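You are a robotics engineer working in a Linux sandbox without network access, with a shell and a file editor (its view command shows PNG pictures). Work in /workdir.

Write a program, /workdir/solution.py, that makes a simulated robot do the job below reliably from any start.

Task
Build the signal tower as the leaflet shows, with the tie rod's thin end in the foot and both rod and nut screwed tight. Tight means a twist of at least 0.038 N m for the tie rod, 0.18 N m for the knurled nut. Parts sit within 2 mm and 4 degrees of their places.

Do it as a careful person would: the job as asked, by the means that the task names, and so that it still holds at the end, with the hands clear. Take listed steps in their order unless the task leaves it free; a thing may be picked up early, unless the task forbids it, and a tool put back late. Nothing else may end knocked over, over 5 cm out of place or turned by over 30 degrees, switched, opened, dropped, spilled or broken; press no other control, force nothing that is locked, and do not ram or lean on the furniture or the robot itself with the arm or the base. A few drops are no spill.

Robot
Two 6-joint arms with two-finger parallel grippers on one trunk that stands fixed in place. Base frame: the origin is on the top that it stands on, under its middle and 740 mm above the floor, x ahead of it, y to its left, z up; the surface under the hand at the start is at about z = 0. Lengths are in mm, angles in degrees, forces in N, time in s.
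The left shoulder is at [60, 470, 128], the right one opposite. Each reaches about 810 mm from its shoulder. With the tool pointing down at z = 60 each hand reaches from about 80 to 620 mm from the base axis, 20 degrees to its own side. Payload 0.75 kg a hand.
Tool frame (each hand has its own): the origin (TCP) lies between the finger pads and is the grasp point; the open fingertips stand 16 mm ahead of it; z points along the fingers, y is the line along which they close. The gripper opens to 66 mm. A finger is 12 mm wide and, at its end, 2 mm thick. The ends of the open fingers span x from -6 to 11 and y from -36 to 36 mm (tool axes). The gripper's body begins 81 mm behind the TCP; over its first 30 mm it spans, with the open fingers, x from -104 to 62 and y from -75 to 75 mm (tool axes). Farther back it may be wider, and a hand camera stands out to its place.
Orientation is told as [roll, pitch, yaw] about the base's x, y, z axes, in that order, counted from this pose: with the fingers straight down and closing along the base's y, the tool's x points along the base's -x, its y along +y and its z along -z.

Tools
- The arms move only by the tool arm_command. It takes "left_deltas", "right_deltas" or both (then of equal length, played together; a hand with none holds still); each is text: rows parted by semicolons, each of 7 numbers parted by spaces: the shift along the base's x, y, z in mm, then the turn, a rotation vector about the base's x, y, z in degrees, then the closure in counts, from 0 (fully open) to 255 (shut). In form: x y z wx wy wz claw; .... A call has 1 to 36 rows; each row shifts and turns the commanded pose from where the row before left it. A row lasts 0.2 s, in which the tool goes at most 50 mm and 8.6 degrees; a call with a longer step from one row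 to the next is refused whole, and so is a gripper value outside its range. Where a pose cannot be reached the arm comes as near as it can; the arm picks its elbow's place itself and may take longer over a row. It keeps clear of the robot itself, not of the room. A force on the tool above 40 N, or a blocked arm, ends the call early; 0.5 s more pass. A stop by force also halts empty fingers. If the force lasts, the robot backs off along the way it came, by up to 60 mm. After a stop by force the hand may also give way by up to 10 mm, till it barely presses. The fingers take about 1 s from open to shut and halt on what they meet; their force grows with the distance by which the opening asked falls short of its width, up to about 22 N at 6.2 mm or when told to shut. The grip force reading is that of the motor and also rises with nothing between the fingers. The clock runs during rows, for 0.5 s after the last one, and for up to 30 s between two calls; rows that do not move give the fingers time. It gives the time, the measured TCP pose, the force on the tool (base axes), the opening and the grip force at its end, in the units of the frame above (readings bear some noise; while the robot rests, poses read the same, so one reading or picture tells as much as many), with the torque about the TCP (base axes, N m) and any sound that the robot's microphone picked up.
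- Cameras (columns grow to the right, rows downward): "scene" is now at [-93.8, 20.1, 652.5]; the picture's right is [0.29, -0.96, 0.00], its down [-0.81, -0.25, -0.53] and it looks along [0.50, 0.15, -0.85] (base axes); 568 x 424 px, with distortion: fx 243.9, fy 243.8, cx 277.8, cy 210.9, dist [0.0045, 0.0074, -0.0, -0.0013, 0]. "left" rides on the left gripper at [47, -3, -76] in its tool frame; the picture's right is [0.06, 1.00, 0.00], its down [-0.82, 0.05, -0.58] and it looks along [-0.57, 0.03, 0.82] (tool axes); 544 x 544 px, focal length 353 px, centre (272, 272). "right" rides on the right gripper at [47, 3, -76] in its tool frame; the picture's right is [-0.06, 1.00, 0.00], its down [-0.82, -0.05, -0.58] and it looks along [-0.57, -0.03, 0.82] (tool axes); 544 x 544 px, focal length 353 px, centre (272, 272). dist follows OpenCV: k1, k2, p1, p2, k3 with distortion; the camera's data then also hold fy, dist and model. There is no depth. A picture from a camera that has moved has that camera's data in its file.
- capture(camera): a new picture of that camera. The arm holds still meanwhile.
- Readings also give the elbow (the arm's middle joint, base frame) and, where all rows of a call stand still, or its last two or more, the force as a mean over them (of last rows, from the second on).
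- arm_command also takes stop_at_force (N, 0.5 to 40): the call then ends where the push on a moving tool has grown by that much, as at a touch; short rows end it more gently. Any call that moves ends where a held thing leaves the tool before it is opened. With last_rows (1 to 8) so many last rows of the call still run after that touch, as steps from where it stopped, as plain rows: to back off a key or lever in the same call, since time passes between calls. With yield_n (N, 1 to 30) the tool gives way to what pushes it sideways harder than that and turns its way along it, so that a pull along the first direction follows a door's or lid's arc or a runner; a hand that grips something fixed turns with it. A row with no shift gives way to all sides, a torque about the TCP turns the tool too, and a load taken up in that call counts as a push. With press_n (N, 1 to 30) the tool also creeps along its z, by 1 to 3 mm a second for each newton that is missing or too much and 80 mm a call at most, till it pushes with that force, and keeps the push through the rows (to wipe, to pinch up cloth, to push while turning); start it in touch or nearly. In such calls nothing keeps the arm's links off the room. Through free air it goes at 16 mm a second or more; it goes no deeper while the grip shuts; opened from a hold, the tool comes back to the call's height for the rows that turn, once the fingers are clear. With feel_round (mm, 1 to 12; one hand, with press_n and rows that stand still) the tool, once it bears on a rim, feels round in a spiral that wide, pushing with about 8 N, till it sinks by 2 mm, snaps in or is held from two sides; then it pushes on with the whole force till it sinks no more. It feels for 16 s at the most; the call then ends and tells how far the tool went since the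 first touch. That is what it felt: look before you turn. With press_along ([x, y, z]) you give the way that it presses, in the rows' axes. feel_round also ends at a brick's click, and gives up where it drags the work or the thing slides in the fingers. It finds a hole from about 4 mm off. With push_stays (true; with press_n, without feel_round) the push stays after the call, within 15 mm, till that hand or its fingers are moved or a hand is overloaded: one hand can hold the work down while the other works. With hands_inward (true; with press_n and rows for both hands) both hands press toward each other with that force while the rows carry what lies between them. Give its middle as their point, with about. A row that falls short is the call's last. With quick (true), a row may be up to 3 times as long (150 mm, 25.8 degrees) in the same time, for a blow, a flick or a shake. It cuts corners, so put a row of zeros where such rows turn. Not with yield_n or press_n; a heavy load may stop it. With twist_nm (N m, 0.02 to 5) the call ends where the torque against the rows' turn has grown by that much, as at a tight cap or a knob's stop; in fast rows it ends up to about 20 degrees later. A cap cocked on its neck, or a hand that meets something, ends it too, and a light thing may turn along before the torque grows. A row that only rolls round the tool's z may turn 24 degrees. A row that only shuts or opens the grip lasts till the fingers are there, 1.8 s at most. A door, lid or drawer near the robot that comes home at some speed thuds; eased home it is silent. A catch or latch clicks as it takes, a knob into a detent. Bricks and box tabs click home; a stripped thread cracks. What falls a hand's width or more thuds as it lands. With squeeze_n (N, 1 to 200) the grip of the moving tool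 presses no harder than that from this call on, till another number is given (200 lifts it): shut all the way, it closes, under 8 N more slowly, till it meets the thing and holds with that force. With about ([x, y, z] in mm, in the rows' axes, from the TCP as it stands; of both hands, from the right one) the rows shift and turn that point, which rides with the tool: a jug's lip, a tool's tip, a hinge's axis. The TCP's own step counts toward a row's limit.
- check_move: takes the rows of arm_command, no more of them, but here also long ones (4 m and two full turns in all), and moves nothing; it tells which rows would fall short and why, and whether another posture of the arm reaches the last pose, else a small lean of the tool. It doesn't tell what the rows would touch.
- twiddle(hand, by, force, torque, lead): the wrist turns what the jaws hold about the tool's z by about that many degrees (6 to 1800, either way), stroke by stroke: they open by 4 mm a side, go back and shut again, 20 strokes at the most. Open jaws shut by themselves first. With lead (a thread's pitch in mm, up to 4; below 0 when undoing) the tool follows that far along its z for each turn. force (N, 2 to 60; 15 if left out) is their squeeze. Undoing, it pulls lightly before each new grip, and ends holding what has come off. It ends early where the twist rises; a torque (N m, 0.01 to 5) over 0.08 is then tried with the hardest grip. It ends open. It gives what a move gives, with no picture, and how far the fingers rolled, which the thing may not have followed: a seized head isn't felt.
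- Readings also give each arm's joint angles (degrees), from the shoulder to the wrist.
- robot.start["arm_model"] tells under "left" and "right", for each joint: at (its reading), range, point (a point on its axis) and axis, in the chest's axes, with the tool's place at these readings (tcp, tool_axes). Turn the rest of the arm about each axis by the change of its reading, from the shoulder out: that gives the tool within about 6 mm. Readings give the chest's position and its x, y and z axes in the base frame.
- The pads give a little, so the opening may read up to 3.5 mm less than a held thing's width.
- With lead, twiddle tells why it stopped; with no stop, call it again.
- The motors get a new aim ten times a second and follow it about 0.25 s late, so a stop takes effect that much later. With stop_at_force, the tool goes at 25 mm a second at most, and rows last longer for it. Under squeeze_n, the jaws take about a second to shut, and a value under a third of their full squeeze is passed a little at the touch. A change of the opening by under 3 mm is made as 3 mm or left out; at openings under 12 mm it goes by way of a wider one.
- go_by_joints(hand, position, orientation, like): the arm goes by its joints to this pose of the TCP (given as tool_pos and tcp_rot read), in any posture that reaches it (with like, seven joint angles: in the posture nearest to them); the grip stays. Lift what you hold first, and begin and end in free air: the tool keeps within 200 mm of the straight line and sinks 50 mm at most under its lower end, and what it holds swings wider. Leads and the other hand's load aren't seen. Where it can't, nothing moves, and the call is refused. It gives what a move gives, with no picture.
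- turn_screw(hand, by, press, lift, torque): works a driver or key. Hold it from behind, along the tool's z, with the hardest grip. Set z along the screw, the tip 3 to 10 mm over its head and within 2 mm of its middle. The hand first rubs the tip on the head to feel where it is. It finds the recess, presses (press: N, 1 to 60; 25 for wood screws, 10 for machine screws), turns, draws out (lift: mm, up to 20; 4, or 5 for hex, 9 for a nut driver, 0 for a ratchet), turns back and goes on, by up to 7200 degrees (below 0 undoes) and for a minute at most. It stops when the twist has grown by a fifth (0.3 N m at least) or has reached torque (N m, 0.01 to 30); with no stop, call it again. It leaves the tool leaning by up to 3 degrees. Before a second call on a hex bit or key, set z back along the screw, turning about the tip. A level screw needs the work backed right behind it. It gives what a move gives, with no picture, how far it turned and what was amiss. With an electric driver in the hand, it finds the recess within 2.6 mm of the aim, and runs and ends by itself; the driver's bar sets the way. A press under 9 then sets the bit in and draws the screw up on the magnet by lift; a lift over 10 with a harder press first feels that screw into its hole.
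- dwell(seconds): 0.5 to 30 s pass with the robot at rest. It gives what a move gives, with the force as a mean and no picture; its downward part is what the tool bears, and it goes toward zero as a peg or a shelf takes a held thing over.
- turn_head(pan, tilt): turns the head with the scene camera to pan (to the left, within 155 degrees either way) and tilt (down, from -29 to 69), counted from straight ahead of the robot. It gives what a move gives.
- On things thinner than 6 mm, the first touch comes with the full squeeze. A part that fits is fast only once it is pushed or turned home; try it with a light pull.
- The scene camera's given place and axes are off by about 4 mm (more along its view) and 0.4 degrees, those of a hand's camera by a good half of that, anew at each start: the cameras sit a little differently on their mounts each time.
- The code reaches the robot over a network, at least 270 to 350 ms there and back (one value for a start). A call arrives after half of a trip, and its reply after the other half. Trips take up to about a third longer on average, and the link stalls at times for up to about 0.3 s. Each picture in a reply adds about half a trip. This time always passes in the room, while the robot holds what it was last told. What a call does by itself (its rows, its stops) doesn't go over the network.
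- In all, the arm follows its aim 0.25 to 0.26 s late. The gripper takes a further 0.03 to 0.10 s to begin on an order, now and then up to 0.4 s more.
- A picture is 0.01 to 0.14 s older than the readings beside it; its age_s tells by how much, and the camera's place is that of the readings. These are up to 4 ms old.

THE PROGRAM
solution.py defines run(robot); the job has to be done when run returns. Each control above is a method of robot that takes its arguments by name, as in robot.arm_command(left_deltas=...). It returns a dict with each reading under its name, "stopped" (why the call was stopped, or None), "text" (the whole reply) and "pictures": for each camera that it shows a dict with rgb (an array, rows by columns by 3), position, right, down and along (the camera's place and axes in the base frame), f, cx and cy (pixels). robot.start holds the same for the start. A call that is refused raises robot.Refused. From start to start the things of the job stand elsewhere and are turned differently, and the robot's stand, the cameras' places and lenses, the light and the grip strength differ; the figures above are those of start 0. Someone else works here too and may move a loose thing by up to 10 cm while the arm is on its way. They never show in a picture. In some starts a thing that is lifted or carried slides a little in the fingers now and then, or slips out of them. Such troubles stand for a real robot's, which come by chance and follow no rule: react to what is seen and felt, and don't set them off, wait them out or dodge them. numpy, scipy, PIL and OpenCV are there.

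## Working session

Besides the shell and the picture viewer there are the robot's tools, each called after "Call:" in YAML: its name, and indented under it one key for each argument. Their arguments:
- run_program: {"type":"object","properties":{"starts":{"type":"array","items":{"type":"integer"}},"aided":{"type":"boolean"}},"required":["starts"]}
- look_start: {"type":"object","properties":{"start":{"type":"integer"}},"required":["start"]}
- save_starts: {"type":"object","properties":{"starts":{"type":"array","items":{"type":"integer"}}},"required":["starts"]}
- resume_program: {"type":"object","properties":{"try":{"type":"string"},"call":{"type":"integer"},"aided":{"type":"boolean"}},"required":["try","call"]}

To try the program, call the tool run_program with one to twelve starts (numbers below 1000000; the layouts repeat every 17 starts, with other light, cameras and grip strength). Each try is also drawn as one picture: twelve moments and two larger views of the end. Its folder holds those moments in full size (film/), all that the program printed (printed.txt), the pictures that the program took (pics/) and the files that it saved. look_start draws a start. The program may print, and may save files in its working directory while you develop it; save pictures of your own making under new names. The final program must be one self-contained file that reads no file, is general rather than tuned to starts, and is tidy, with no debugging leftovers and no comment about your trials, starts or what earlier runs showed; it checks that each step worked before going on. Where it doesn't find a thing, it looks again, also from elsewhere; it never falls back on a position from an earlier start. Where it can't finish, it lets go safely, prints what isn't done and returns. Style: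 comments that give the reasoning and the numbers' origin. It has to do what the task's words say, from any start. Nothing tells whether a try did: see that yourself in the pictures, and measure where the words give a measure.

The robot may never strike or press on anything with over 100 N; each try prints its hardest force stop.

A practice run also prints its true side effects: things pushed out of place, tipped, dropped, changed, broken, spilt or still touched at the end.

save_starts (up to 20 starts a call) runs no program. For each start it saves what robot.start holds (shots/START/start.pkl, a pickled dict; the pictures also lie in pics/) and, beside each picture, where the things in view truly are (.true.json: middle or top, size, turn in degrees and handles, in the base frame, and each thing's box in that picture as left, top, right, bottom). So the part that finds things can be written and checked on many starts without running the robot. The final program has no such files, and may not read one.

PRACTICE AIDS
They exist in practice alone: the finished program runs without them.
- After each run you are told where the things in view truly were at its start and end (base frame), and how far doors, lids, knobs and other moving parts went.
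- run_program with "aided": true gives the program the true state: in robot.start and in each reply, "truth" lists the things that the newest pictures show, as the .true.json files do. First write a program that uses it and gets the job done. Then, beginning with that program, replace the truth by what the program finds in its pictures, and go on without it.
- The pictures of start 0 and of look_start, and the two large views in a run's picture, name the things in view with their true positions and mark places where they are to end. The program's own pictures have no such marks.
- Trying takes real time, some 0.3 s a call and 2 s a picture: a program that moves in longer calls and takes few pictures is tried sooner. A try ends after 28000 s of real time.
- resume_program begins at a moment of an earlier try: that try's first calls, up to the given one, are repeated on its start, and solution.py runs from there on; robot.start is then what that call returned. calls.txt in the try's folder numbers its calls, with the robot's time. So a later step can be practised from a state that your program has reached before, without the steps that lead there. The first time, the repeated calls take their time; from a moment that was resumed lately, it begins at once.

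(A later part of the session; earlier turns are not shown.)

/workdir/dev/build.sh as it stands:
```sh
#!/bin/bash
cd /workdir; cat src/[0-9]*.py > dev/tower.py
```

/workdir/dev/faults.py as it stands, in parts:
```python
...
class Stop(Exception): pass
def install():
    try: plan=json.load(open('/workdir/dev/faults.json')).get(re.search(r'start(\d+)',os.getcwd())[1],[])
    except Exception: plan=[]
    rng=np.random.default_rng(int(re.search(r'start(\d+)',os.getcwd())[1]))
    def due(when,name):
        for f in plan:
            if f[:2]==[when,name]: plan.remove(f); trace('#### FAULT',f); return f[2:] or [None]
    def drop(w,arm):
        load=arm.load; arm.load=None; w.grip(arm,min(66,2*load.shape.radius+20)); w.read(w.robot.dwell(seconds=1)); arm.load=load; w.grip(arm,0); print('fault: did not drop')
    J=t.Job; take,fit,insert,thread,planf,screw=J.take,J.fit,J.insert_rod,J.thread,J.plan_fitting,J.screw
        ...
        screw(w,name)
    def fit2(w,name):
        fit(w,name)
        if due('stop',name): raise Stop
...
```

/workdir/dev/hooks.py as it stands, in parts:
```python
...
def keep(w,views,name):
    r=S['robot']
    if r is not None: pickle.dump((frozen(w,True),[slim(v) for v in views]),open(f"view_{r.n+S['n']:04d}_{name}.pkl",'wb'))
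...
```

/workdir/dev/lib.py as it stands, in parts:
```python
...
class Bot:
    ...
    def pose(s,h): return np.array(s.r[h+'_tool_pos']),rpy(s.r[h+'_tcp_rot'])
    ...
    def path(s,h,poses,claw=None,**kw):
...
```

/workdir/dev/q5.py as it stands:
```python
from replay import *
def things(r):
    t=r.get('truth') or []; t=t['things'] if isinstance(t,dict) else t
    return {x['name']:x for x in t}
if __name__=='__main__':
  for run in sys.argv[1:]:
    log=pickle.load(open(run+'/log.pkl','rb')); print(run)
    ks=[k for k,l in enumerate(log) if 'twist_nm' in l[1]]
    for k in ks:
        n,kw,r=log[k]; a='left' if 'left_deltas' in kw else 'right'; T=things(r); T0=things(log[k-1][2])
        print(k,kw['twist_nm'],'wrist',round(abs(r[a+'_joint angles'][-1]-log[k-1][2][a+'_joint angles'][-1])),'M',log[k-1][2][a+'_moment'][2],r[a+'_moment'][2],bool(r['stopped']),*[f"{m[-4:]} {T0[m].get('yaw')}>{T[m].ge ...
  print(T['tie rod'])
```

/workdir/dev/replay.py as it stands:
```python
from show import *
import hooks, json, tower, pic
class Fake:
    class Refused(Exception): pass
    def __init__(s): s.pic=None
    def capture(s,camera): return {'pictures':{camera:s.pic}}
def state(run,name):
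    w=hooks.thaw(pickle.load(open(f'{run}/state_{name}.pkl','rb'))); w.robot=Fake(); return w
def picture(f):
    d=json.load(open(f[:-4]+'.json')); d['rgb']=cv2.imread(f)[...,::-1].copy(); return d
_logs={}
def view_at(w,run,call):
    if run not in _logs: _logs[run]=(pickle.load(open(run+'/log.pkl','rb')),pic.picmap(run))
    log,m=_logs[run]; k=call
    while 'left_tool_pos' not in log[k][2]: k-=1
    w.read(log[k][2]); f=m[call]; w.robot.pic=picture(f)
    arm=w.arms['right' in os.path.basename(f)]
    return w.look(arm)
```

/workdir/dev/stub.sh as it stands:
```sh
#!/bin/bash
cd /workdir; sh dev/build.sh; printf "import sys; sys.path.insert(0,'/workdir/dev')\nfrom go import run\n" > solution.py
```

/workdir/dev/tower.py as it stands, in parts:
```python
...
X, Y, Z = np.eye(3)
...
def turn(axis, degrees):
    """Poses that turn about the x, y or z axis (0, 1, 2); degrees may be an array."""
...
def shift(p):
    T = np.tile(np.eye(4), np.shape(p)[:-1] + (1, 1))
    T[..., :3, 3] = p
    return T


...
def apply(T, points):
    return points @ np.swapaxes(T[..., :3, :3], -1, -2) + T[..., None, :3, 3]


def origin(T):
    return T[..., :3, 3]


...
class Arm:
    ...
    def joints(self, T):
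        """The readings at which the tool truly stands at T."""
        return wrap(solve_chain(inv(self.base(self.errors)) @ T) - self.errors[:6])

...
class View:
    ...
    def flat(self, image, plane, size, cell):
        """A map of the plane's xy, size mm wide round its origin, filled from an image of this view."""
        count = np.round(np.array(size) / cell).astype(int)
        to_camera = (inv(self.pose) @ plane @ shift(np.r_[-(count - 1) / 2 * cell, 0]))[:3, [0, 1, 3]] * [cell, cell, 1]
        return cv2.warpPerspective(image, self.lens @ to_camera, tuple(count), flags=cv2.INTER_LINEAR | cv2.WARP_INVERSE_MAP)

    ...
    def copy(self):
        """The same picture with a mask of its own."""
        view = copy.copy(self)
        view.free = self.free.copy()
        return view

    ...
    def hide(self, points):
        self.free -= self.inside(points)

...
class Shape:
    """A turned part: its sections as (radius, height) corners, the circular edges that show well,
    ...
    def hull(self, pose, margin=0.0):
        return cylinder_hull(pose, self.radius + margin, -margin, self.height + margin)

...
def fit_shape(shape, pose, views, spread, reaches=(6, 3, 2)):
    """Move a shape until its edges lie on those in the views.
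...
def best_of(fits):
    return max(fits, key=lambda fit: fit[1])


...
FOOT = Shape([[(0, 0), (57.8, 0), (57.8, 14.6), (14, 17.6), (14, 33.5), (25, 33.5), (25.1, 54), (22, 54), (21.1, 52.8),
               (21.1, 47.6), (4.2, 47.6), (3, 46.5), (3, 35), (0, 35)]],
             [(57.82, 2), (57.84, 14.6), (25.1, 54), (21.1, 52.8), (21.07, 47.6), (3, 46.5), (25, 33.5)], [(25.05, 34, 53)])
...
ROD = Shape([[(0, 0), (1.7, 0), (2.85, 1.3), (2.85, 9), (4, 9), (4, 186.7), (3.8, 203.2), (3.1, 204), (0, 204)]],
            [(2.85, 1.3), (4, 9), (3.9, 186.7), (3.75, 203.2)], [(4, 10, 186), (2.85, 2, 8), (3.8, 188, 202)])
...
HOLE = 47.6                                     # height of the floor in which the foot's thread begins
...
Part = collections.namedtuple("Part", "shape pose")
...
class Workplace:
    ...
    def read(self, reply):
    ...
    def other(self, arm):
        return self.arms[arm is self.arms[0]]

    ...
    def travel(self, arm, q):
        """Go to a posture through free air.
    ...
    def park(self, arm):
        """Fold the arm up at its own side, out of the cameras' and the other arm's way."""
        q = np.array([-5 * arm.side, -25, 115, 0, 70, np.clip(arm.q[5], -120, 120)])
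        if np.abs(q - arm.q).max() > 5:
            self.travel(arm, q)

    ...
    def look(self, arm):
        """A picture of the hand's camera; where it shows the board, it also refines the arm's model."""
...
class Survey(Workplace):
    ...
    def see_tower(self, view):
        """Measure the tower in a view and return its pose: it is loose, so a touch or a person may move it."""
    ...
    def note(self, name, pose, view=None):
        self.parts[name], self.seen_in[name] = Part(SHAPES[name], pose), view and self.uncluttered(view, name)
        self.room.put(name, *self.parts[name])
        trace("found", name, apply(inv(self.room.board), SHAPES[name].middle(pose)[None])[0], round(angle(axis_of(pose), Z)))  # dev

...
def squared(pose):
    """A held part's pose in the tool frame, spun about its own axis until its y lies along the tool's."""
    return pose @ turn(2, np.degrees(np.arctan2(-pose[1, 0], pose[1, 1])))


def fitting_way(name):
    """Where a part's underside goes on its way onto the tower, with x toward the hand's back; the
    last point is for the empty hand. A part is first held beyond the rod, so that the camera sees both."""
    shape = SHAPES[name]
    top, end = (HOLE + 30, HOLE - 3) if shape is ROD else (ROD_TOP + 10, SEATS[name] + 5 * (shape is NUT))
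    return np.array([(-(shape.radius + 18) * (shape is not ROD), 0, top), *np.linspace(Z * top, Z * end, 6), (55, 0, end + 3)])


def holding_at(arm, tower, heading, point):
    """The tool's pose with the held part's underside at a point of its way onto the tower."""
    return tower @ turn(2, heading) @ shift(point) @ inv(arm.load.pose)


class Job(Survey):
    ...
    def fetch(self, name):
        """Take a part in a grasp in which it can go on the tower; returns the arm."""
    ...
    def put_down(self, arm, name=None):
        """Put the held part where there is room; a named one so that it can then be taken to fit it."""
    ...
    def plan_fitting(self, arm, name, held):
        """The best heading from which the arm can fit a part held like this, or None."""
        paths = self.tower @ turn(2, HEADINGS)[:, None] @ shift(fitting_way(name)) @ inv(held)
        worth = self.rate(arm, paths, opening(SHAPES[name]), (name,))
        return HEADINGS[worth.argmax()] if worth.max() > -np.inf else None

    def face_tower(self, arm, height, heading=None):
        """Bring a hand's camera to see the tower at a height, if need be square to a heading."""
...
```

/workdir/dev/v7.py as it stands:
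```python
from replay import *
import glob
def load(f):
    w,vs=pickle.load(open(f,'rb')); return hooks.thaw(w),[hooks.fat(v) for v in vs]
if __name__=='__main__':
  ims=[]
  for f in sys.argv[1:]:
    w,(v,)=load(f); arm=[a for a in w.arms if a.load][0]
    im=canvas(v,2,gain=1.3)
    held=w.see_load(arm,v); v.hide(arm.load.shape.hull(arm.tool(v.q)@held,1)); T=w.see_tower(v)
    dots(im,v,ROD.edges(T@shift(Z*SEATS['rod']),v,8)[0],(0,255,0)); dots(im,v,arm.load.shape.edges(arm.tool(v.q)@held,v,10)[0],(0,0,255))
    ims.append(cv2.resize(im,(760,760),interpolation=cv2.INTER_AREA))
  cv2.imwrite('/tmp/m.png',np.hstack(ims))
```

View /tmp/m.png

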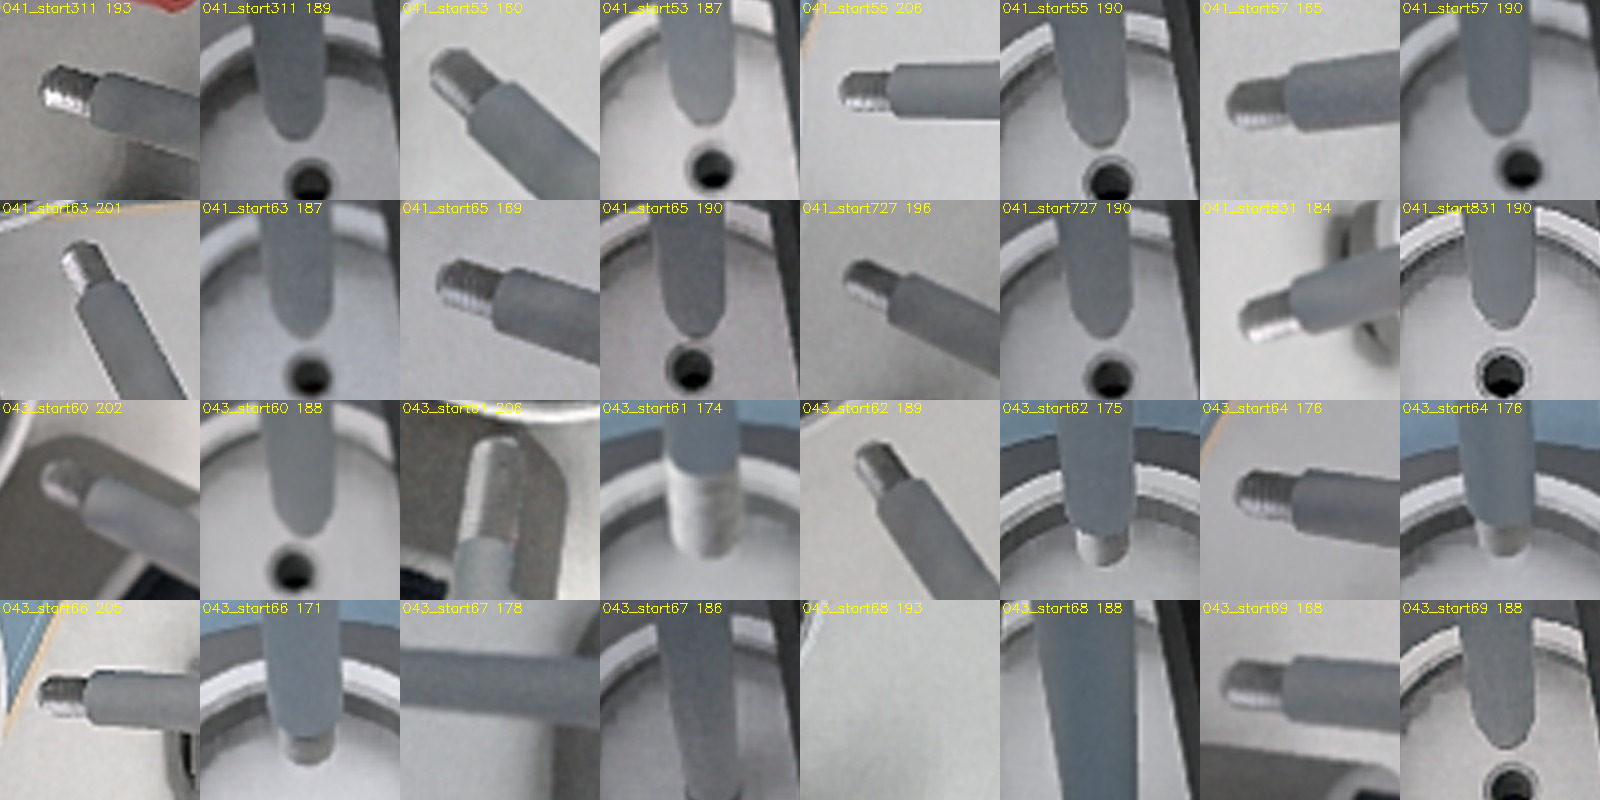

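```bash
cd /workdir; cat dev/q10.py; python3 dev/q10.py 03 04 2>&1 | tail -40; grep -l "slipped" runs/0[34]*/printed.txt | wc -l; ls -d runs/0[34]* | wc -l
```

```text
from q5 import *
import glob,re
for run in sorted(sum((glob.glob('runs/'+a+'*') for a in sys.argv[1:]),[])):
    try: log=pickle.load(open(run+'/log.pkl','rb')); L=open(run+'/trace.txt').read().split('\n')
    except Exception: continue
    name=None
    for i,l in enumerate(L):
        m=re.match(r'\[(\d+) \d+\] take (\w+)',l)
        if m: name=m[2]; k0=int(m[1])
        m=re.match(r'\[(\d+) \d+\]',l)
        if m: k=int(m[1])
        if 'Slipped:' in l:
            def tr(k):
                p=[x for q,x in things(log[k][2]).items() if name in q.split()]; return (p[0]['centre'],p[0].get('tilt')) if p else None
            n,kw,r=log[k]; s='left' if 'left_deltas' in kw else 'right'
            print(run[5:],name,'calls since take',k-k0,'from',tr(k0),'tcp',r[s+'_tool_pos'],'now',tr(k),tr(k+2),(r['stopped'] or '')[:70])
        m=re.match(r'\[(\d+) \d+\] (held|  rod) (\S+) (\S+ )?\[([^\]]*)\]',l)
        if m:
            v=np.array(m[5].split(),float)
            if norm(v[:3])>3 or norm(v[3:])>5: print(run[5:],name,'slid',m[3],v)
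036_start45 white calls since take 1 from ([325.0, 188.0, 26.0], 0) tcp [317.6, 189.0, 91.4] now ([325.0, 174.0, 26.0], 0) ([325.0, 174.0, 26.0], 0) stopped in row 5 (left hand): the held thing left the tool; the comman
039_start34 red slid 0.61 [ 3.5 -0.2  0.1 -0.2 -1.6 -0. ]
041_start311 buzzer slid 0.61 [-8.6 -0.5 -0.1 -1.8 17.6 -0.5]
041_start311 buzzer slid 0.87 [  6.9  -0.    0.7  -0.1 -15.1   0.1]
041_start311 green slid 0.48 [ 3.  -0.7  0.1 -1.4  6.3  0.1]
041_start57 red calls since take 1 from ([201.0, 144.0, 26.0], 0) tcp [207.5, 135.0, 105.5] now ([197.0, 139.0, 26.0], 0) ([197.0, 139.0, 26.0], 0) stopped in row 5 (left hand): the held thing left the tool; the comman
041_start727 green calls since take 1 from ([214.0, 351.0, 26.0], 0) tcp [217.2, 354.3, 99.2] now ([156.0, 372.0, 30.0], 113) ([145.0, 295.0, 17.0], 0) stopped in row 5 (left hand): the held thing left the tool; the comman
043_start60 rod calls since take 5 from ([315.0, -158.0, 25.0], 90) tcp [317.1, -164.5, 104.6] now ([314.0, -160.0, 25.0], 90) ([314.0, -160.0, 25.0], 90) 
043_start61 rod calls since take 5 from ([317.0, -158.0, 25.0], 90) tcp [293.8, -143.0, 97.8] now ([293.0, -137.0, 13.0], 90) ([293.0, -137.0, 13.0], 90) 
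043_start62 rod calls since take 5 from ([417.0, -208.0, 25.0], 90) tcp [381.5, -242.1, 106.1] now ([387.0, -230.0, 13.0], 90) ([387.0, -230.0, 13.0], 90) 
043_start64 rod calls since take 6 from ([414.0, -108.0, 25.0], 90) tcp [371.8, -50.8, 134.7] now ([357.0, -33.0, 13.0], 90) ([357.0, -33.0, 13.0], 90) 
043_start66 rod calls since take 6 from ([416.0, -208.0, 25.0], 90) tcp [319.7, -80.7, 163.9] now ([351.0, -36.0, 13.0], 90) ([351.0, -36.0, 13.0], 90) 
043_start67 rod slid 0.6 [ 3.9  2.3 -1.4  0.8 -1.3 -0. ]
043_start67 rod slid 0.73 [ 3.9 -0.8 -0.1 -0.3 -1.7  0. ]
043_start67 rod slid 0.72 [-5.  -0.2  0.4 -0.2  2.4 -0. ]
043_start67 rod slid 0.83 [ 3.3  0.9  0.4  0.4 -1.6  0. ]
043_start68 rod slid 0.29 [-0.1 -2.9  0.9 -1.3 -0.5  0. ]
043_start68 rod slid 0.28 [ 2.5 -2.3 -0.2 -1.1 -1.9 -0. ]
043_start68 rod slid 0.34 [ 1.5 -2.6 -1.3 -1.2 -1.6  0. ]
043_start68 rod slid 0.27 [ 3.8 -2.2 -0.1 -1.  -2.8 -0. ]
043_start68 rod slid 0.85 [ 25.1   0.1   0.4   0.  -13.1   0. ]
10
86
```

```bash
cd /workdir; python3 - <<'E'
s=open('dev/faults.py').read()
s=s.replace("""    def fit2(w,name):
""","""    def flip(w):
        w.note('rod',w.parts['rod'].pose@shift(Z*ROD.height)@turn(0,180))
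    def fit2(w,name):
        if due('flip',name): flip(w)
        if due('ends',name):
            for tag in ('thick','thin'):
                if tag=='thick': flip(w)
                arm=w.fetch('rod'); h=w.plan_fitting(arm,'rod',arm.load.pose)
                w.travel(arm,arm.joints(holding_at(arm,w.tower,h,fitting_way('rod')[0])))
                for k in range(5):
                    w.face_tower(w.other(arm),HOLE+15,h+[0,0,25,-25,50][k]); t.keep(w,[w.look(w.other(arm)),w.look(arm)],tag)
                if tag=='thin': raise Stop
                w.park(w.other(arm)); arm.load=Part(ROD,squared(arm.load.pose@shift(Z*ROD.height)@turn(0,180))); w.put_down(arm,'rod')
""")
open('dev/faults.py','w').write(s)
import json
json.dump({str(k):[["ends","rod"]] for k in range(70,78)},open('dev/faults.json','w'))
E
sh dev/stub.sh; cat solution.py
```

```text
import sys; sys.path.insert(0,'/workdir/dev')
from go import run
```

Call:
run_program:
  starts: [70,71,72,73,74,75]
  aided: true

```text
start 70: the program ran to its end; ended at 297 s after 168 calls; force stops 0; side effects: sg rod is still touched; picture: runs/044_start70/film.png
truly, at the start (base frame, mm): buzzer middle [88.0, -304.0, 26.0], turned 50.0 degrees; white lamp tier middle [295.0, 99.0, 26.0], turned 57.0 degrees; blue lamp tier middle [243.0, -147.0, 26.0], turned 149.0 degrees; green lamp tier middle [111.0, 146.0, 26.0], turned 12.0 degrees; orange lamp tier middle [247.0, 197.0, 26.0], turned 178.0 degrees; red lamp tier middle [113.0, 287.0, 26.0], turned 101.0 degrees; tower cover middle [107.0, -167.0, 19.0], turned -143.0 degrees; tie rod middle [316.0, -208.0, 25.0], turned 0.0 degrees; knurled nut middle [170.0, 62.0, 17.0], turned 166.0 degrees; signal tower leaflet middle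 [475.0, -30.0, 133.0], turned -90.0 degrees; tower kit board middle [210.0, -30.0, 13.0], turned -90.0 degrees; tower foot middle [165.0, -30.0, 36.0], turned -90.0 degrees
truly, at the end (base frame, mm): buzzer middle [88.0, -304.0, 26.0], turned 50.0 degrees; white lamp tier middle [295.0, 99.0, 26.0], turned 57.0 degrees; blue lamp tier middle [243.0, -147.0, 26.0], turned 149.0 degrees; green lamp tier middle [111.0, 146.0, 26.0], turned 12.0 degrees; orange lamp tier middle [247.0, 197.0, 26.0], turned 178.0 degrees; red lamp tier middle [113.0, 287.0, 26.0], turned 101.0 degrees; tower cover middle [107.0, -167.0, 19.0], turned -143.0 degrees; tie rod middle [165.0, -29.0, 191.0], turned -130.0 degrees; knurled nut middle [170.0, 62.0, 17.0], turned 166.0 degrees; tower foot middle [165.0, -30.0, 36.0], turned -90.0 degrees; tower kit board middle [210.0, -30.0, 13.0], turned -90.0 degrees; signal tower leaflet middle [475.0, -30.0, 133.0], turned -90.0 degrees
STOP [] 296.7

start 71: the program ran to its end; ended at 295 s after 164 calls; force stops 0; side effects: sg rod is still touched; picture: runs/044_start71/film.png
truly, at the start (base frame, mm): buzzer middle [193.0, -395.0, 26.0], turned 164.0 degrees; white lamp tier middle [391.0, -32.0, 26.0], turned 124.0 degrees; blue lamp tier middle [326.0, -291.0, 26.0], turned -112.0 degrees; green lamp tier middle [179.0, 148.0, 26.0], turned 135.0 degrees; orange lamp tier middle [342.0, 261.0, 21.0], turned 94.0 degrees; red lamp tier middle [240.0, 70.0, 26.0], turned -90.0 degrees; tower cover middle [173.0, 36.0, 19.0], turned 6.0 degrees; tie rod middle [416.0, -258.0, 25.0], turned 0.0 degrees; knurled nut middle [293.0, -363.0, 17.0], turned 147.0 degrees; tower foot middle [265.0, -80.0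, 36.0], turned -90.0 degrees; tower kit board middle [310.0, -80.0, 13.0], turned -90.0 degrees; signal tower leaflet middle [577.0, -79.0, 133.0], turned -91.0 degrees
truly, at the end (base frame, mm): buzzer middle [193.0, -395.0, 26.0], turned 164.0 degrees; white lamp tier middle [391.0, -32.0, 26.0], turned 124.0 degrees; blue lamp tier middle [326.0, -291.0, 26.0], turned -112.0 degrees; green lamp tier middle [179.0, 148.0, 26.0], turned 135.0 degrees; orange lamp tier middle [342.0, 261.0, 21.0], turned 94.0 degrees; red lamp tier middle [240.0, 70.0, 26.0], turned -90.0 degrees; tower cover middle [173.0, 36.0, 19.0], turned 6.0 degrees; tie rod middle [265.0, -80.0, 190.0], turned -160.0 degrees; knurled nut middle [293.0, -363.0, 17.0], turned 147.0 degrees; tower foot middle [265.0, -80.0, 36.0], turned -90.0 degrees; tower kit board middle [310.0, -80.0, 13.0], turned -90.0 degrees; signal tower leaflet middle [577.0, -79.0, 133.0], turned -91.0 degrees
STOP [] 294.1

start 72: the program ran to its end; ended at 320 s after 172 calls; force stops 0; side effects: sg rod is still touched; picture: runs/044_start72/film.png
truly, at the start (base frame, mm): buzzer middle [137.0, -294.0, 26.0], turned 81.0 degrees; white lamp tier middle [274.0, 14.0, 26.0], turned -7.0 degrees; blue lamp tier middle [215.0, -141.0, 26.0], turned 38.0 degrees; green lamp tier middle [57.0, 253.0, 22.0], turned -152.0 degrees; orange lamp tier middle [272.0, 242.0, 26.0], turned 159.0 degrees; red lamp tier middle [55.0, 133.0, 22.0], turned -98.0 degrees; tower cover middle [124.0, -198.0, 19.0], turned 15.0 degrees; tie rod middle [316.0, -208.0, 25.0], turned 0.0 degrees; knurled nut middle [201.0, -322.0, 17.0], turned 51.0 degrees
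truly, at the end (base frame, mm): buzzer middle [137.0, -294.0, 26.0], turned 81.0 degrees; white lamp tier middle [274.0, 14.0, 26.0], turned -7.0 degrees; blue lamp tier middle [215.0, -141.0, 26.0], turned 38.0 degrees; green lamp tier middle [57.0, 253.0, 22.0], turned -152.0 degrees; orange lamp tier middle [272.0, 242.0, 26.0], turned 159.0 degrees; red lamp tier middle [55.0, 133.0, 22.0], turned -98.0 degrees; tower cover middle [124.0, -198.0, 19.0], turned 15.0 degrees; tie rod middle [165.0, -30.0, 188.0], turned -165.0 degrees; knurled nut middle [201.0, -322.0, 17.0], turned 51.0 degrees; tower foot middle [165.0, -30.0, 36.0], turned -90.0 degrees; tower kit board middle [210.0, -30.0, 13.0], turned -90.0 degrees; signal tower leaflet middle [475.0, -30.0, 133.0], turned -90.0 degrees
STOP [] 319.2

start 73: the program ran to its end; ended at 282 s after 166 calls; force stops 0; side effects: sg rod is still touched; picture: runs/044_start73/film.png
truly, at the start (base frame, mm): buzzer middle [211.0, -193.0, 26.0], turned 89.0 degrees; white lamp tier middle [321.0, 170.0, 26.0], turned 10.0 degrees; blue lamp tier middle [436.0, 40.0, 26.0], turned 96.0 degrees; green lamp tier middle [176.0, 347.0, 26.0], turned 62.0 degrees; orange lamp tier middle [253.0, 286.0, 26.0], turned -93.0 degrees; red lamp tier middle [176.0, -38.0, 26.0], turned -94.0 degrees; tower cover middle [164.0, 190.0, 17.0], turned 166.0 degrees; tie rod middle [416.0, -108.0, 25.0], turned 0.0 degrees; knurled nut middle [468.0, -202.0, 13.0], turned -95.0 degrees; tower foot middle [265.0, 70.0, 36.0], turned -90.0 degrees; tower kit board middle [310.0, 70.0, 13.0], turned -90.0 degrees; signal tower leaflet middle [575.0, 70.0, 133.0], turned -90.0 degrees
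truly, at the end (base frame, mm): buzzer middle [211.0, -193.0, 26.0], turned 89.0 degrees; white lamp tier middle [321.0, 170.0, 26.0], turned 10.0 degrees; blue lamp tier middle [436.0, 40.0, 26.0], turned 96.0 degrees; green lamp tier middle [176.0, 347.0, 26.0], turned 62.0 degrees; orange lamp tier middle [253.0, 286.0, 26.0], turned -93.0 degrees; red lamp tier middle [176.0, -38.0, 26.0], turned -94.0 degrees; tower cover middle [164.0, 190.0, 17.0], turned 166.0 degrees; tie rod middle [265.0, 70.0, 191.0], turned -145.0 degrees; knurled nut middle [468.0, -202.0, 13.0], turned -95.0 degrees; tower foot middle [265.0, 70.0, 36.0], turned -90.0 degrees; tower kit board middle [310.0, 70.0, 13.0], turned -90.0 degrees; signal tower leaflet middle [575.0, 70.0, 133.0], turned -90.0 degrees
STOP [] 281.1

start 74: the program ran to its end; ended at 313 s after 172 calls; force stops 0; side effects: sg rod is still touched; picture: runs/044_start74/film.png
truly, at the start (base frame, mm): buzzer middle [151.0, -256.0, 21.0], turned 173.0 degrees; white lamp tier middle [321.0, -101.0, 26.0], turned 69.0 degrees; blue lamp tier middle [372.0, 72.0, 26.0], turned 107.0 degrees; green lamp tier middle [149.0, 244.0, 21.0], turned 117.0 degrees; orange lamp tier middle [411.0, 362.0, 18.0], turned 89.0 degrees; red lamp tier middle [202.0, 143.0, 26.0], turned -54.0 degrees; tower cover middle [186.0, -147.0, 19.0], turned 35.0 degrees; tie rod middle [416.0, -158.0, 25.0], turned 0.0 degrees; knurled nut middle [302.0, -310.0, 10.0], turned -160.0 degrees; tower foot middle [265.0, 20.0, 36.0], turned -90.0 degrees; tower kit board middle [310.0, 20.0, 13.0], turned -90.0 degrees; signal tower leaflet middle [575.0, 22.0, 133.0], turned -89.0 degrees
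truly, at the end (base frame, mm): buzzer middle [151.0, -256.0, 21.0], turned 173.0 degrees; white lamp tier middle [321.0, -101.0, 26.0], turned 69.0 degrees; blue lamp tier middle [372.0, 72.0, 26.0], turned 107.0 degrees; green lamp tier middle [149.0, 244.0, 21.0], turned 117.0 degrees; orange lamp tier middle [411.0, 362.0, 18.0], turned 89.0 degrees; red lamp tier middle [202.0, 143.0, 26.0], turned -54.0 degrees; tower cover middle [186.0, -147.0, 19.0], turned 35.0 degrees; tie rod middle [265.0, 20.0, 191.0], turned -167.0 degrees; knurled nut middle [302.0, -310.0, 10.0], turned -160.0 degrees; tower foot middle [265.0, 20.0, 36.0], turned -90.0 degrees; tower kit board middle [310.0, 20.0, 13.0], turned -90.0 degrees; signal tower leaflet middle [575.0, 22.0, 133.0], turned -89.0 degrees
STOP [] 312.2

start 75: the program ran to its end; ended at 287 s after 165 calls; force stops 0; side effects: sg rod is still touched; picture: runs/044_start75/film.png
truly, at the start (base frame, mm): buzzer middle [131.0, -288.0, 26.0], turned -103.0 degrees; white lamp tier middle [305.0, 132.0, 26.0], turned -18.0 degrees; blue lamp tier middle [338.0, 5.0, 26.0], turned 179.0 degrees; green lamp tier middle [133.0, 320.0, 26.0], turned 135.0 degrees; orange lamp tier middle [308.0, 377.0, 17.0], turned 165.0 degrees; red lamp tier middle [145.0, 229.0, 26.0], turned 64.0 degrees; tower cover middle [180.0, -161.0, 19.0], turned 165.0 degrees; tie rod middle [366.0, -158.0, 25.0], turned 0.0 degrees; knurled nut middle [331.0, -248.0, 17.0], turned 95.0 degrees; signal tower leaflet middle [529.0, 0.0, 133.0], turned -90.0 degrees; tower kit board middle [260.0, 20.0, 13.0], turned -90.0 degrees; tower foot middle [215.0, 20.0, 36.0], turned -90.0 degrees
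truly, at the end (base frame, mm): buzzer middle [131.0, -288.0, 26.0], turned -103.0 degrees; white lamp tier middle [305.0, 132.0, 26.0], turned -18.0 degrees; blue lamp tier middle [338.0, 5.0, 26.0], turned 179.0 degrees; green lamp tier middle [133.0, 320.0, 26.0], turned 135.0 degrees; orange lamp tier middle [308.0, 377.0, 17.0], turned 165.0 degrees; red lamp tier middle [145.0, 229.0, 26.0], turned 64.0 degrees; tower cover middle [180.0, -161.0, 19.0], turned 165.0 degrees; tie rod middle [215.0, 20.0, 189.0], turned -170.0 degrees; knurled nut middle [331.0, -248.0, 17.0], turned 95.0 degrees; tower foot middle [215.0, 20.0, 36.0], turned -90.0 degrees; tower kit board middle [260.0, 20.0, 13.0], turned -90.0 degrees; signal tower leaflet middle [529.0, 0.0, 133.0], turned -90.0 degrees
STOP [] 286.2
```

```bash
cd /workdir; cat > dev/w2.py <<'E'
from v7 import *
import glob
from tower import *
TIP=Shape([[(0,0),(1.7,0),(2.85,1.3),(2.85,9),(4,9),(4,30),(0,30)]],[(2.85,1.3),(4,9)],[(2.85,1.5,8.5),(4,9.5,20)])
BUTT=Shape([[(0,0),(3.1,0),(3.8,.8),(3.8,17.3),(4,17.3),(4,30),(0,30)]],[(3.75,.8),(3.9,17.3)],[(3.8,1.5,16.5)])
for S in (TIP,BUTT): S.edges=functools.partial(S.edges,spacing=1.5)
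def prep(f):
    w,views=load(f); arm=[a for a in w.arms if a.load][0]
    tool, held = arm.tool(views[1].q), arm.load.pose
    if not f.endswith('tip.pkl'):
      for view in views:
        around = view.copy(); around.hide(ROD.hull(tool @ held, 1))
        foot = w.see_tower(around) if view is views[0] else fit_shape(FOOT, w.tower, [around], [2, 2, 0.5, 0.02])[0]
        view.pose = shift(apply(w.tower, Z[None] * HOLE)[0] - apply(foot, Z[None] * HOLE)[0]) @ view.pose
    pose, score = fit_shape(ROD, tool @ held, views, [2, 2, 2, 2], (8, 5, 3, 2))
    return w,views,pose,score
def files():
    fs=sorted(glob.glob('runs/044*/view_*_thi*.pkl'))
    runs=sorted({os.path.dirname(f) for f in glob.glob('runs/0[34]*/view_*_tip.pkl')})
    return fs+[sorted(glob.glob(run+'/view_*_tip.pkl'))[0] for run in runs]
if __name__=='__main__':
  for f in files():
    try: w,views,pose,score=prep(f)
    except Exception as e: print(f,e); continue
    out=[]
    for vs in (views[:1],views):
      for S in (TIP,BUTT):
        p,s=best_of(fit_shape(S,pose@shift(Z*up),vs,[.3,.3,1.5,.2],(3,2)) for up in np.arange(-20,16,2.0))
        out+=[round(s,2),round((origin(p)-origin(pose))[2],1)]
    print(f[5:],round(score,2),*out)
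E
python3 dev/w2.py
```

```text
044_start70/view_0090_thick.pkl 0.72 0.79 2.0 0.92 0.6 0.76 5.8 0.86 0.6
044_start70/view_0096_thick.pkl 0.64 0.68 -0.0 0.82 0.3 0.65 -0.1 0.83 0.2
044_start70/view_0102_thick.pkl 0.63 0.77 8.5 0.72 9.6 0.73 8.6 0.7 0.5
044_start70/view_0108_thick.pkl 0.69 0.7 -0.0 0.88 0.5 0.72 -3.7 0.85 0.5
044_start70/view_0114_thick.pkl 0.69 0.76 8.3 0.89 -0.0 0.74 8.3 0.85 0.0
044_start70/view_0143_thin.pkl 0.88 0.81 0.1 0.74 8.2 0.83 0.1 0.71 8.2
044_start70/view_0150_thin.pkl 0.89 0.9 0.2 0.84 8.3 0.9 0.2 0.77 8.3
044_start70/view_0156_thin.pkl 0.77 0.82 0.0 0.65 8.0 0.83 0.0 0.63 3.7
044_start70/view_0162_thin.pkl 0.89 0.93 0.0 0.79 8.1 0.91 0.1 0.73 8.0
044_start70/view_0168_thin.pkl 0.88 0.96 0.0 0.78 8.0 0.89 0.1 0.71 8.0
044_start71/view_0086_thick.pkl 0.88 0.71 8.8 0.85 0.7 0.74 8.8 0.84 0.6
044_start71/view_0092_thick.pkl 0.83 0.67 4.3 0.82 0.7 0.69 4.3 0.83 0.6
044_start71/view_0099_thick.pkl 0.79 0.63 9.1 0.7 0.8 0.67 9.1 0.76 0.7
044_start71/view_0105_thick.pkl 0.83 0.66 -0.0 0.88 0.9 0.71 -0.0 0.87 0.8
044_start71/view_0111_thick.pkl 0.77 0.64 8.5 0.71 0.4 0.67 8.5 0.75 0.3
044_start71/view_0140_thin.pkl 0.85 0.82 0.1 0.82 8.2 0.84 0.1 0.78 8.1
044_start71/view_0146_thin.pkl 0.85 0.78 -0.2 0.8 7.9 0.78 -0.2 0.79 7.9
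044_start71/view_0152_thin.pkl 0.91 0.86 -0.1 0.81 7.9 0.87 -0.1 0.8 7.8
044_start71/view_0158_thin.pkl 0.88 0.85 -0.1 0.81 8.0 0.85 -0.1 0.8 8.0
044_start71/view_0164_thin.pkl 0.84 0.8 0.0 0.51 7.9 0.78 0.0 0.53 7.9
044_start72/view_0091_thick.pkl 0.81 0.81 9.1 0.86 0.9 0.79 9.1 0.86 0.8
044_start72/view_0097_thick.pkl 0.82 0.75 9.1 0.77 1.0 0.73 9.4 0.82 1.1
044_start72/view_0103_thick.pkl 0.66 0.57 -6.1 0.76 1.7 0.61 9.6 0.76 1.6
044_start72/view_0109_thick.pkl 0.82 0.71 -7.5 0.85 0.4 0.73 -2.1 0.86 0.3
044_start72/view_0115_thick.pkl 0.8 0.72 9.8 0.77 1.5 0.73 9.9 0.84 1.5
044_start72/view_0146_thin.pkl 0.87 0.94 0.1 0.81 8.1 0.87 -0.0 0.66 7.9
044_start72/view_0152_thin.pkl 0.9 0.89 0.1 0.8 8.1 0.9 0.0 0.7 8.1
044_start72/view_0158_thin.pkl 0.88 0.84 -0.1 0.79 8.0 0.84 -0.1 0.69 7.9
044_start72/view_0166_thin.pkl 0.86 0.83 0.0 0.62 8.1 0.8 -0.0 0.59 8.0
044_start72/view_0172_thin.pkl 0.92 0.84 0.1 0.53 6.1 0.83 0.0 0.52 6.1
044_start73/view_0087_thick.pkl 0.71 0.68 -4.0 0.68 10.2 0.68 9.6 0.65 2.0
044_start73/view_0093_thick.pkl 0.67 0.7 2.2 0.9 1.2 0.67 9.7 0.88 1.1
044_start73/view_0099_thick.pkl 0.72 0.75 8.5 0.85 0.2 0.69 8.5 0.82 0.2
044_start73/view_0106_thick.pkl 0.68 0.7 -0.3 0.76 13.6 0.68 8.0 0.72 1.1
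044_start73/view_0112_thick.pkl 0.72 0.64 9.5 0.86 1.3 0.64 9.5 0.77 1.5
044_start73/view_0141_thin.pkl 0.89 0.8 -0.0 0.69 8.0 0.83 -0.0 0.64 7.9
044_start73/view_0147_thin.pkl 0.87 0.87 -0.0 0.68 8.0 0.84 -0.0 0.66 7.9
044_start73/view_0153_thin.pkl 0.88 0.94 0.1 0.74 8.1 0.87 -0.0 0.69 8.0
044_start73/view_0160_thin.pkl 0.9 0.89 -0.0 0.8 8.0 0.89 -0.0 0.72 7.9
044_start73/view_0166_thin.pkl 0.86 0.85 -0.0 0.67 7.9 0.82 -0.0 0.63 7.8
044_start74/view_0091_thick.pkl 0.87 0.8 8.6 0.71 1.2 0.8 8.6 0.79 1.1
044_start74/view_0097_thick.pkl 0.91 0.87 8.6 0.69 9.6 0.87 8.6 0.77 1.0
044_start74/view_0103_thick.pkl 0.83 0.62 -0.1 0.85 1.1 0.64 -0.0 0.86 1.0
044_start74/view_0110_thick.pkl 0.88 0.75 -7.1 0.92 0.9 0.78 -7.1 0.93 0.9
044_start74/view_0116_thick.pkl 0.8 0.74 8.5 0.75 0.5 0.72 8.5 0.8 0.5
044_start74/view_0145_thin.pkl 0.9 0.87 0.0 0.81 8.0 0.88 0.1 0.73 7.9
044_start74/view_0151_thin.pkl 0.95 0.84 0.0 0.76 8.0 0.85 0.1 0.73 8.0
044_start74/view_0157_thin.pkl 0.94 0.86 -0.0 0.81 7.9 0.88 -0.0 0.76 7.9
044_start74/view_0165_thin.pkl 0.37 0.51 10.0 0.49 6.5 0.45 10.0 0.45 6.5
044_start74/view_0172_thin.pkl 0.32 0.45 -19.7 0.51 6.6 0.36 -19.7 0.47 12.4
044_start75/view_0088_thick.pkl 0.83 0.71 8.4 0.8 1.4 0.68 8.4 0.87 1.3
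044_start75/view_0094_thick.pkl 0.82 0.75 8.6 0.8 1.2 0.72 9.6 0.91 0.7
044_start75/view_0100_thick.pkl 0.77 0.69 9.6 0.78 1.3 0.74 9.8 0.85 1.4
044_start75/view_0106_thick.pkl 0.85 0.75 6.3 0.86 1.1 0.68 8.6 0.88 1.3
044_start75/view_0112_thick.pkl 0.8 0.63 9.1 0.78 0.8 0.67 9.5 0.87 1.0
044_start75/view_0141_thin.pkl 0.9 0.96 -0.0 0.74 11.9 0.92 -0.0 0.71 7.9
044_start75/view_0147_thin.pkl 0.9 0.98 -0.1 0.83 7.9 0.94 -0.1 0.78 7.8
044_start75/view_0153_thin.pkl 0.92 0.86 -0.1 0.83 7.8 0.86 -0.1 0.79 7.7
044_start75/view_0159_thin.pkl 0.92 0.91 0.0 0.6 6.3 0.89 0.0 0.62 7.9
044_start75/view_0165_thin.pkl 0.9 0.83 -0.0 0.81 8.1 0.82 0.0 0.78 8.0
031_start0/view_0048_tip.pkl 0.85 0.93 -0.8 0.81 7.6 0.88 -0.7 0.71 7.5
031_start10/view_0050_tip.pkl 0.79 0.86 0.1 0.84 8.1 0.86 0.1 0.83 8.1
031_start3/view_0049_tip.pkl 0.91 0.91 0.0 0.8 8.0 0.9 0.1 0.76 8.0
031_start5/view_0052_tip.pkl 0.85 0.86 -0.1 0.76 7.8 0.9 -0.1 0.73 7.8
032_start18/view_0088_tip.pkl 0.93 0.9 -0.1 0.81 7.9 0.88 -0.1 0.81 7.9
032_start24/view_0088_tip.pkl 0.9 0.89 -0.0 0.78 8.0 0.87 -0.0 0.74 7.9
032_start25/view_0090_tip.pkl 0.91 0.91 0.0 0.68 8.1 0.89 0.0 0.67 8.0
032_start29/view_0087_tip.pkl 0.84 0.88 -0.0 0.79 8.0 0.88 0.0 0.73 7.9
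032_start31/view_0086_tip.pkl 0.93 0.9 0.1 0.82 8.1 0.89 0.1 0.74 8.1
036_start39/view_0088_tip.pkl 0.9 0.9 0.1 0.78 8.1 0.87 0.0 0.7 8.1
036_start45/view_0087_tip.pkl 0.9 0.96 0.0 0.78 8.0 0.96 0.0 0.79 7.9
037_start34/view_0086_tip.pkl 0.88 0.9 -0.0 0.76 7.9 0.9 -0.0 0.74 7.9
037_start40/view_0086_tip.pkl 0.9 0.91 -0.0 0.77 8.0 0.9 0.0 0.72 7.9
038_start34/view_0086_tip.pkl 0.91 0.78 0.1 0.65 13.5 0.81 0.1 0.64 8.0
038_start36/view_0087_tip.pkl 0.87 0.94 0.1 0.81 8.1 0.92 0.1 0.75 8.1
038_start37/view_0094_tip.pkl 0.9 0.82 -0.0 0.81 7.9 0.82 0.0 0.73 7.8
038_start38/view_0086_tip.pkl 0.86 0.9 0.1 0.83 8.0 0.88 0.1 0.74 8.0
038_start43/view_0088_tip.pkl 0.92 0.9 -0.1 0.79 7.9 0.87 -0.0 0.75 7.9
038_start44/view_0086_tip.pkl 0.91 0.94 -0.0 0.78 8.0 0.9 0.0 0.72 7.9
038_start47/view_0096_tip.pkl 0.92 0.87 0.0 0.74 8.1 0.88 0.0 0.71 8.0
038_start49/view_0086_tip.pkl 0.91 0.94 0.0 0.79 8.0 0.89 0.0 0.73 7.9
039_start34/view_0086_tip.pkl 0.89 0.94 -0.0 0.81 7.9 0.9 -0.0 0.73 7.8
039_start37/view_0091_tip.pkl 0.85 0.82 0.0 0.83 8.1 0.81 0.1 0.74 8.0
039_start43/view_0088_tip.pkl 0.94 0.94 -0.1 0.81 7.9 0.91 -0.1 0.73 7.9
039_start44/view_0096_tip.pkl 0.91 0.86 -0.1 0.82 7.9 0.86 -0.0 0.74 7.8
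039_start49/view_0092_tip.pkl 0.9 0.96 -0.1 0.85 7.9 0.92 -0.0 0.73 7.9
039_start50/view_0086_tip.pkl 0.86 0.81 0.0 0.69 8.0 0.78 0.1 0.66 8.0
039_start52/view_0088_tip.pkl 0.9 0.86 -0.0 0.78 8.0 0.88 0.0 0.74 7.9
039_start58/view_0086_tip.pkl 0.84 0.85 0.1 0.82 8.2 0.86 0.1 0.75 8.1
041_start311/view_0091_tip.pkl 0.91 0.96 -0.0 0.73 8.0 0.92 -0.0 0.69 7.9
041_start53/view_0087_tip.pkl 0.94 0.93 -0.0 0.81 8.0 0.93 -0.0 0.81 8.0
041_start55/view_0095_tip.pkl 0.9 0.95 -0.0 0.77 8.1 0.94 -0.0 0.77 8.1
041_start57/view_0090_tip.pkl 0.84 0.88 -0.0 0.8 8.0 0.83 0.0 0.7 8.0
041_start63/view_0086_tip.pkl 0.9 0.93 -0.0 0.79 7.8 0.9 -0.0 0.73 5.5
041_start65/view_0087_tip.pkl 0.94 0.9 0.0 0.81 8.1 0.92 0.1 0.79 8.0
041_start727/view_0086_tip.pkl 0.84 0.86 0.1 0.85 8.1 0.87 0.1 0.86 8.0
041_start831/view_0087_tip.pkl 0.91 0.83 0.1 0.68 8.0 0.84 0.0 0.65 8.0
043_start60/view_0130_tip.pkl 0.85 0.8 -0.1 0.74 8.0 0.79 -0.1 0.61 7.9
043_start61/view_0185_tip.pkl 0.84 0.77 -6.7 0.8 1.2 0.77 -6.6 0.83 1.1
043_start62/view_0135_tip.pkl 0.86 0.9 -0.0 0.82 8.0 0.88 0.0 0.82 7.9
043_start64/view_0220_tip.pkl 0.87 0.9 0.0 0.8 8.1 0.88 -0.0 0.82 8.0
043_start66/view_0129_tip.pkl 0.8 0.94 -0.3 0.76 7.8 0.84 -0.0 0.65 7.7
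043_start67/view_0090_tip.pkl 0.68 0.49 10.3 0.73 -8.4 0.54 -16.5 0.76 -8.4
043_start68/view_0086_tip.pkl 0.34 0.31 -19.6 0.21 -14.4 0.29 -19.7 0.24 -20.8
043_start69/view_0107_tip.pkl 0.9 0.91 -0.1 0.85 8.0 0.91 -0.0 0.8 7.9
```

```bash
cd /workdir; cat > dev/w3.py <<'E'
from w2 import *
ims=[]
def strip(v,pose):
    eye=apply(inv(pose),origin(v.pose)[None])[0]; a=np.degrees(np.arctan2(eye[1],eye[0]))
    plane=pose@turn(2,a+90)@turn(0,90)@shift(Y*10)
    return v.flat(np.clip(v.rgb,0,255).astype('u1'),plane,(18,56),0.2)[::-1,:,::-1]
fs=files(); fs=[f for f in fs if 'thick' in f]+[f for f in fs if 'thick' not in f][::2][:38]
for f in fs:
    w,views,pose,score=prep(f); ims.append(strip(views[0],pose).copy()); cv2.putText(ims[-1],f.split('start')[1].replace('/view_0',' ')[:7],(1,10),0,.35,(0,255,255))
while len(ims)%17: ims.append(ims[0]*0)
cv2.imwrite('/tmp/m.png',np.vstack([np.hstack(ims[i:i+17]) for i in range(0,len(ims),17)]))
E
python3 dev/w3.py
```

```text
(no output)
```

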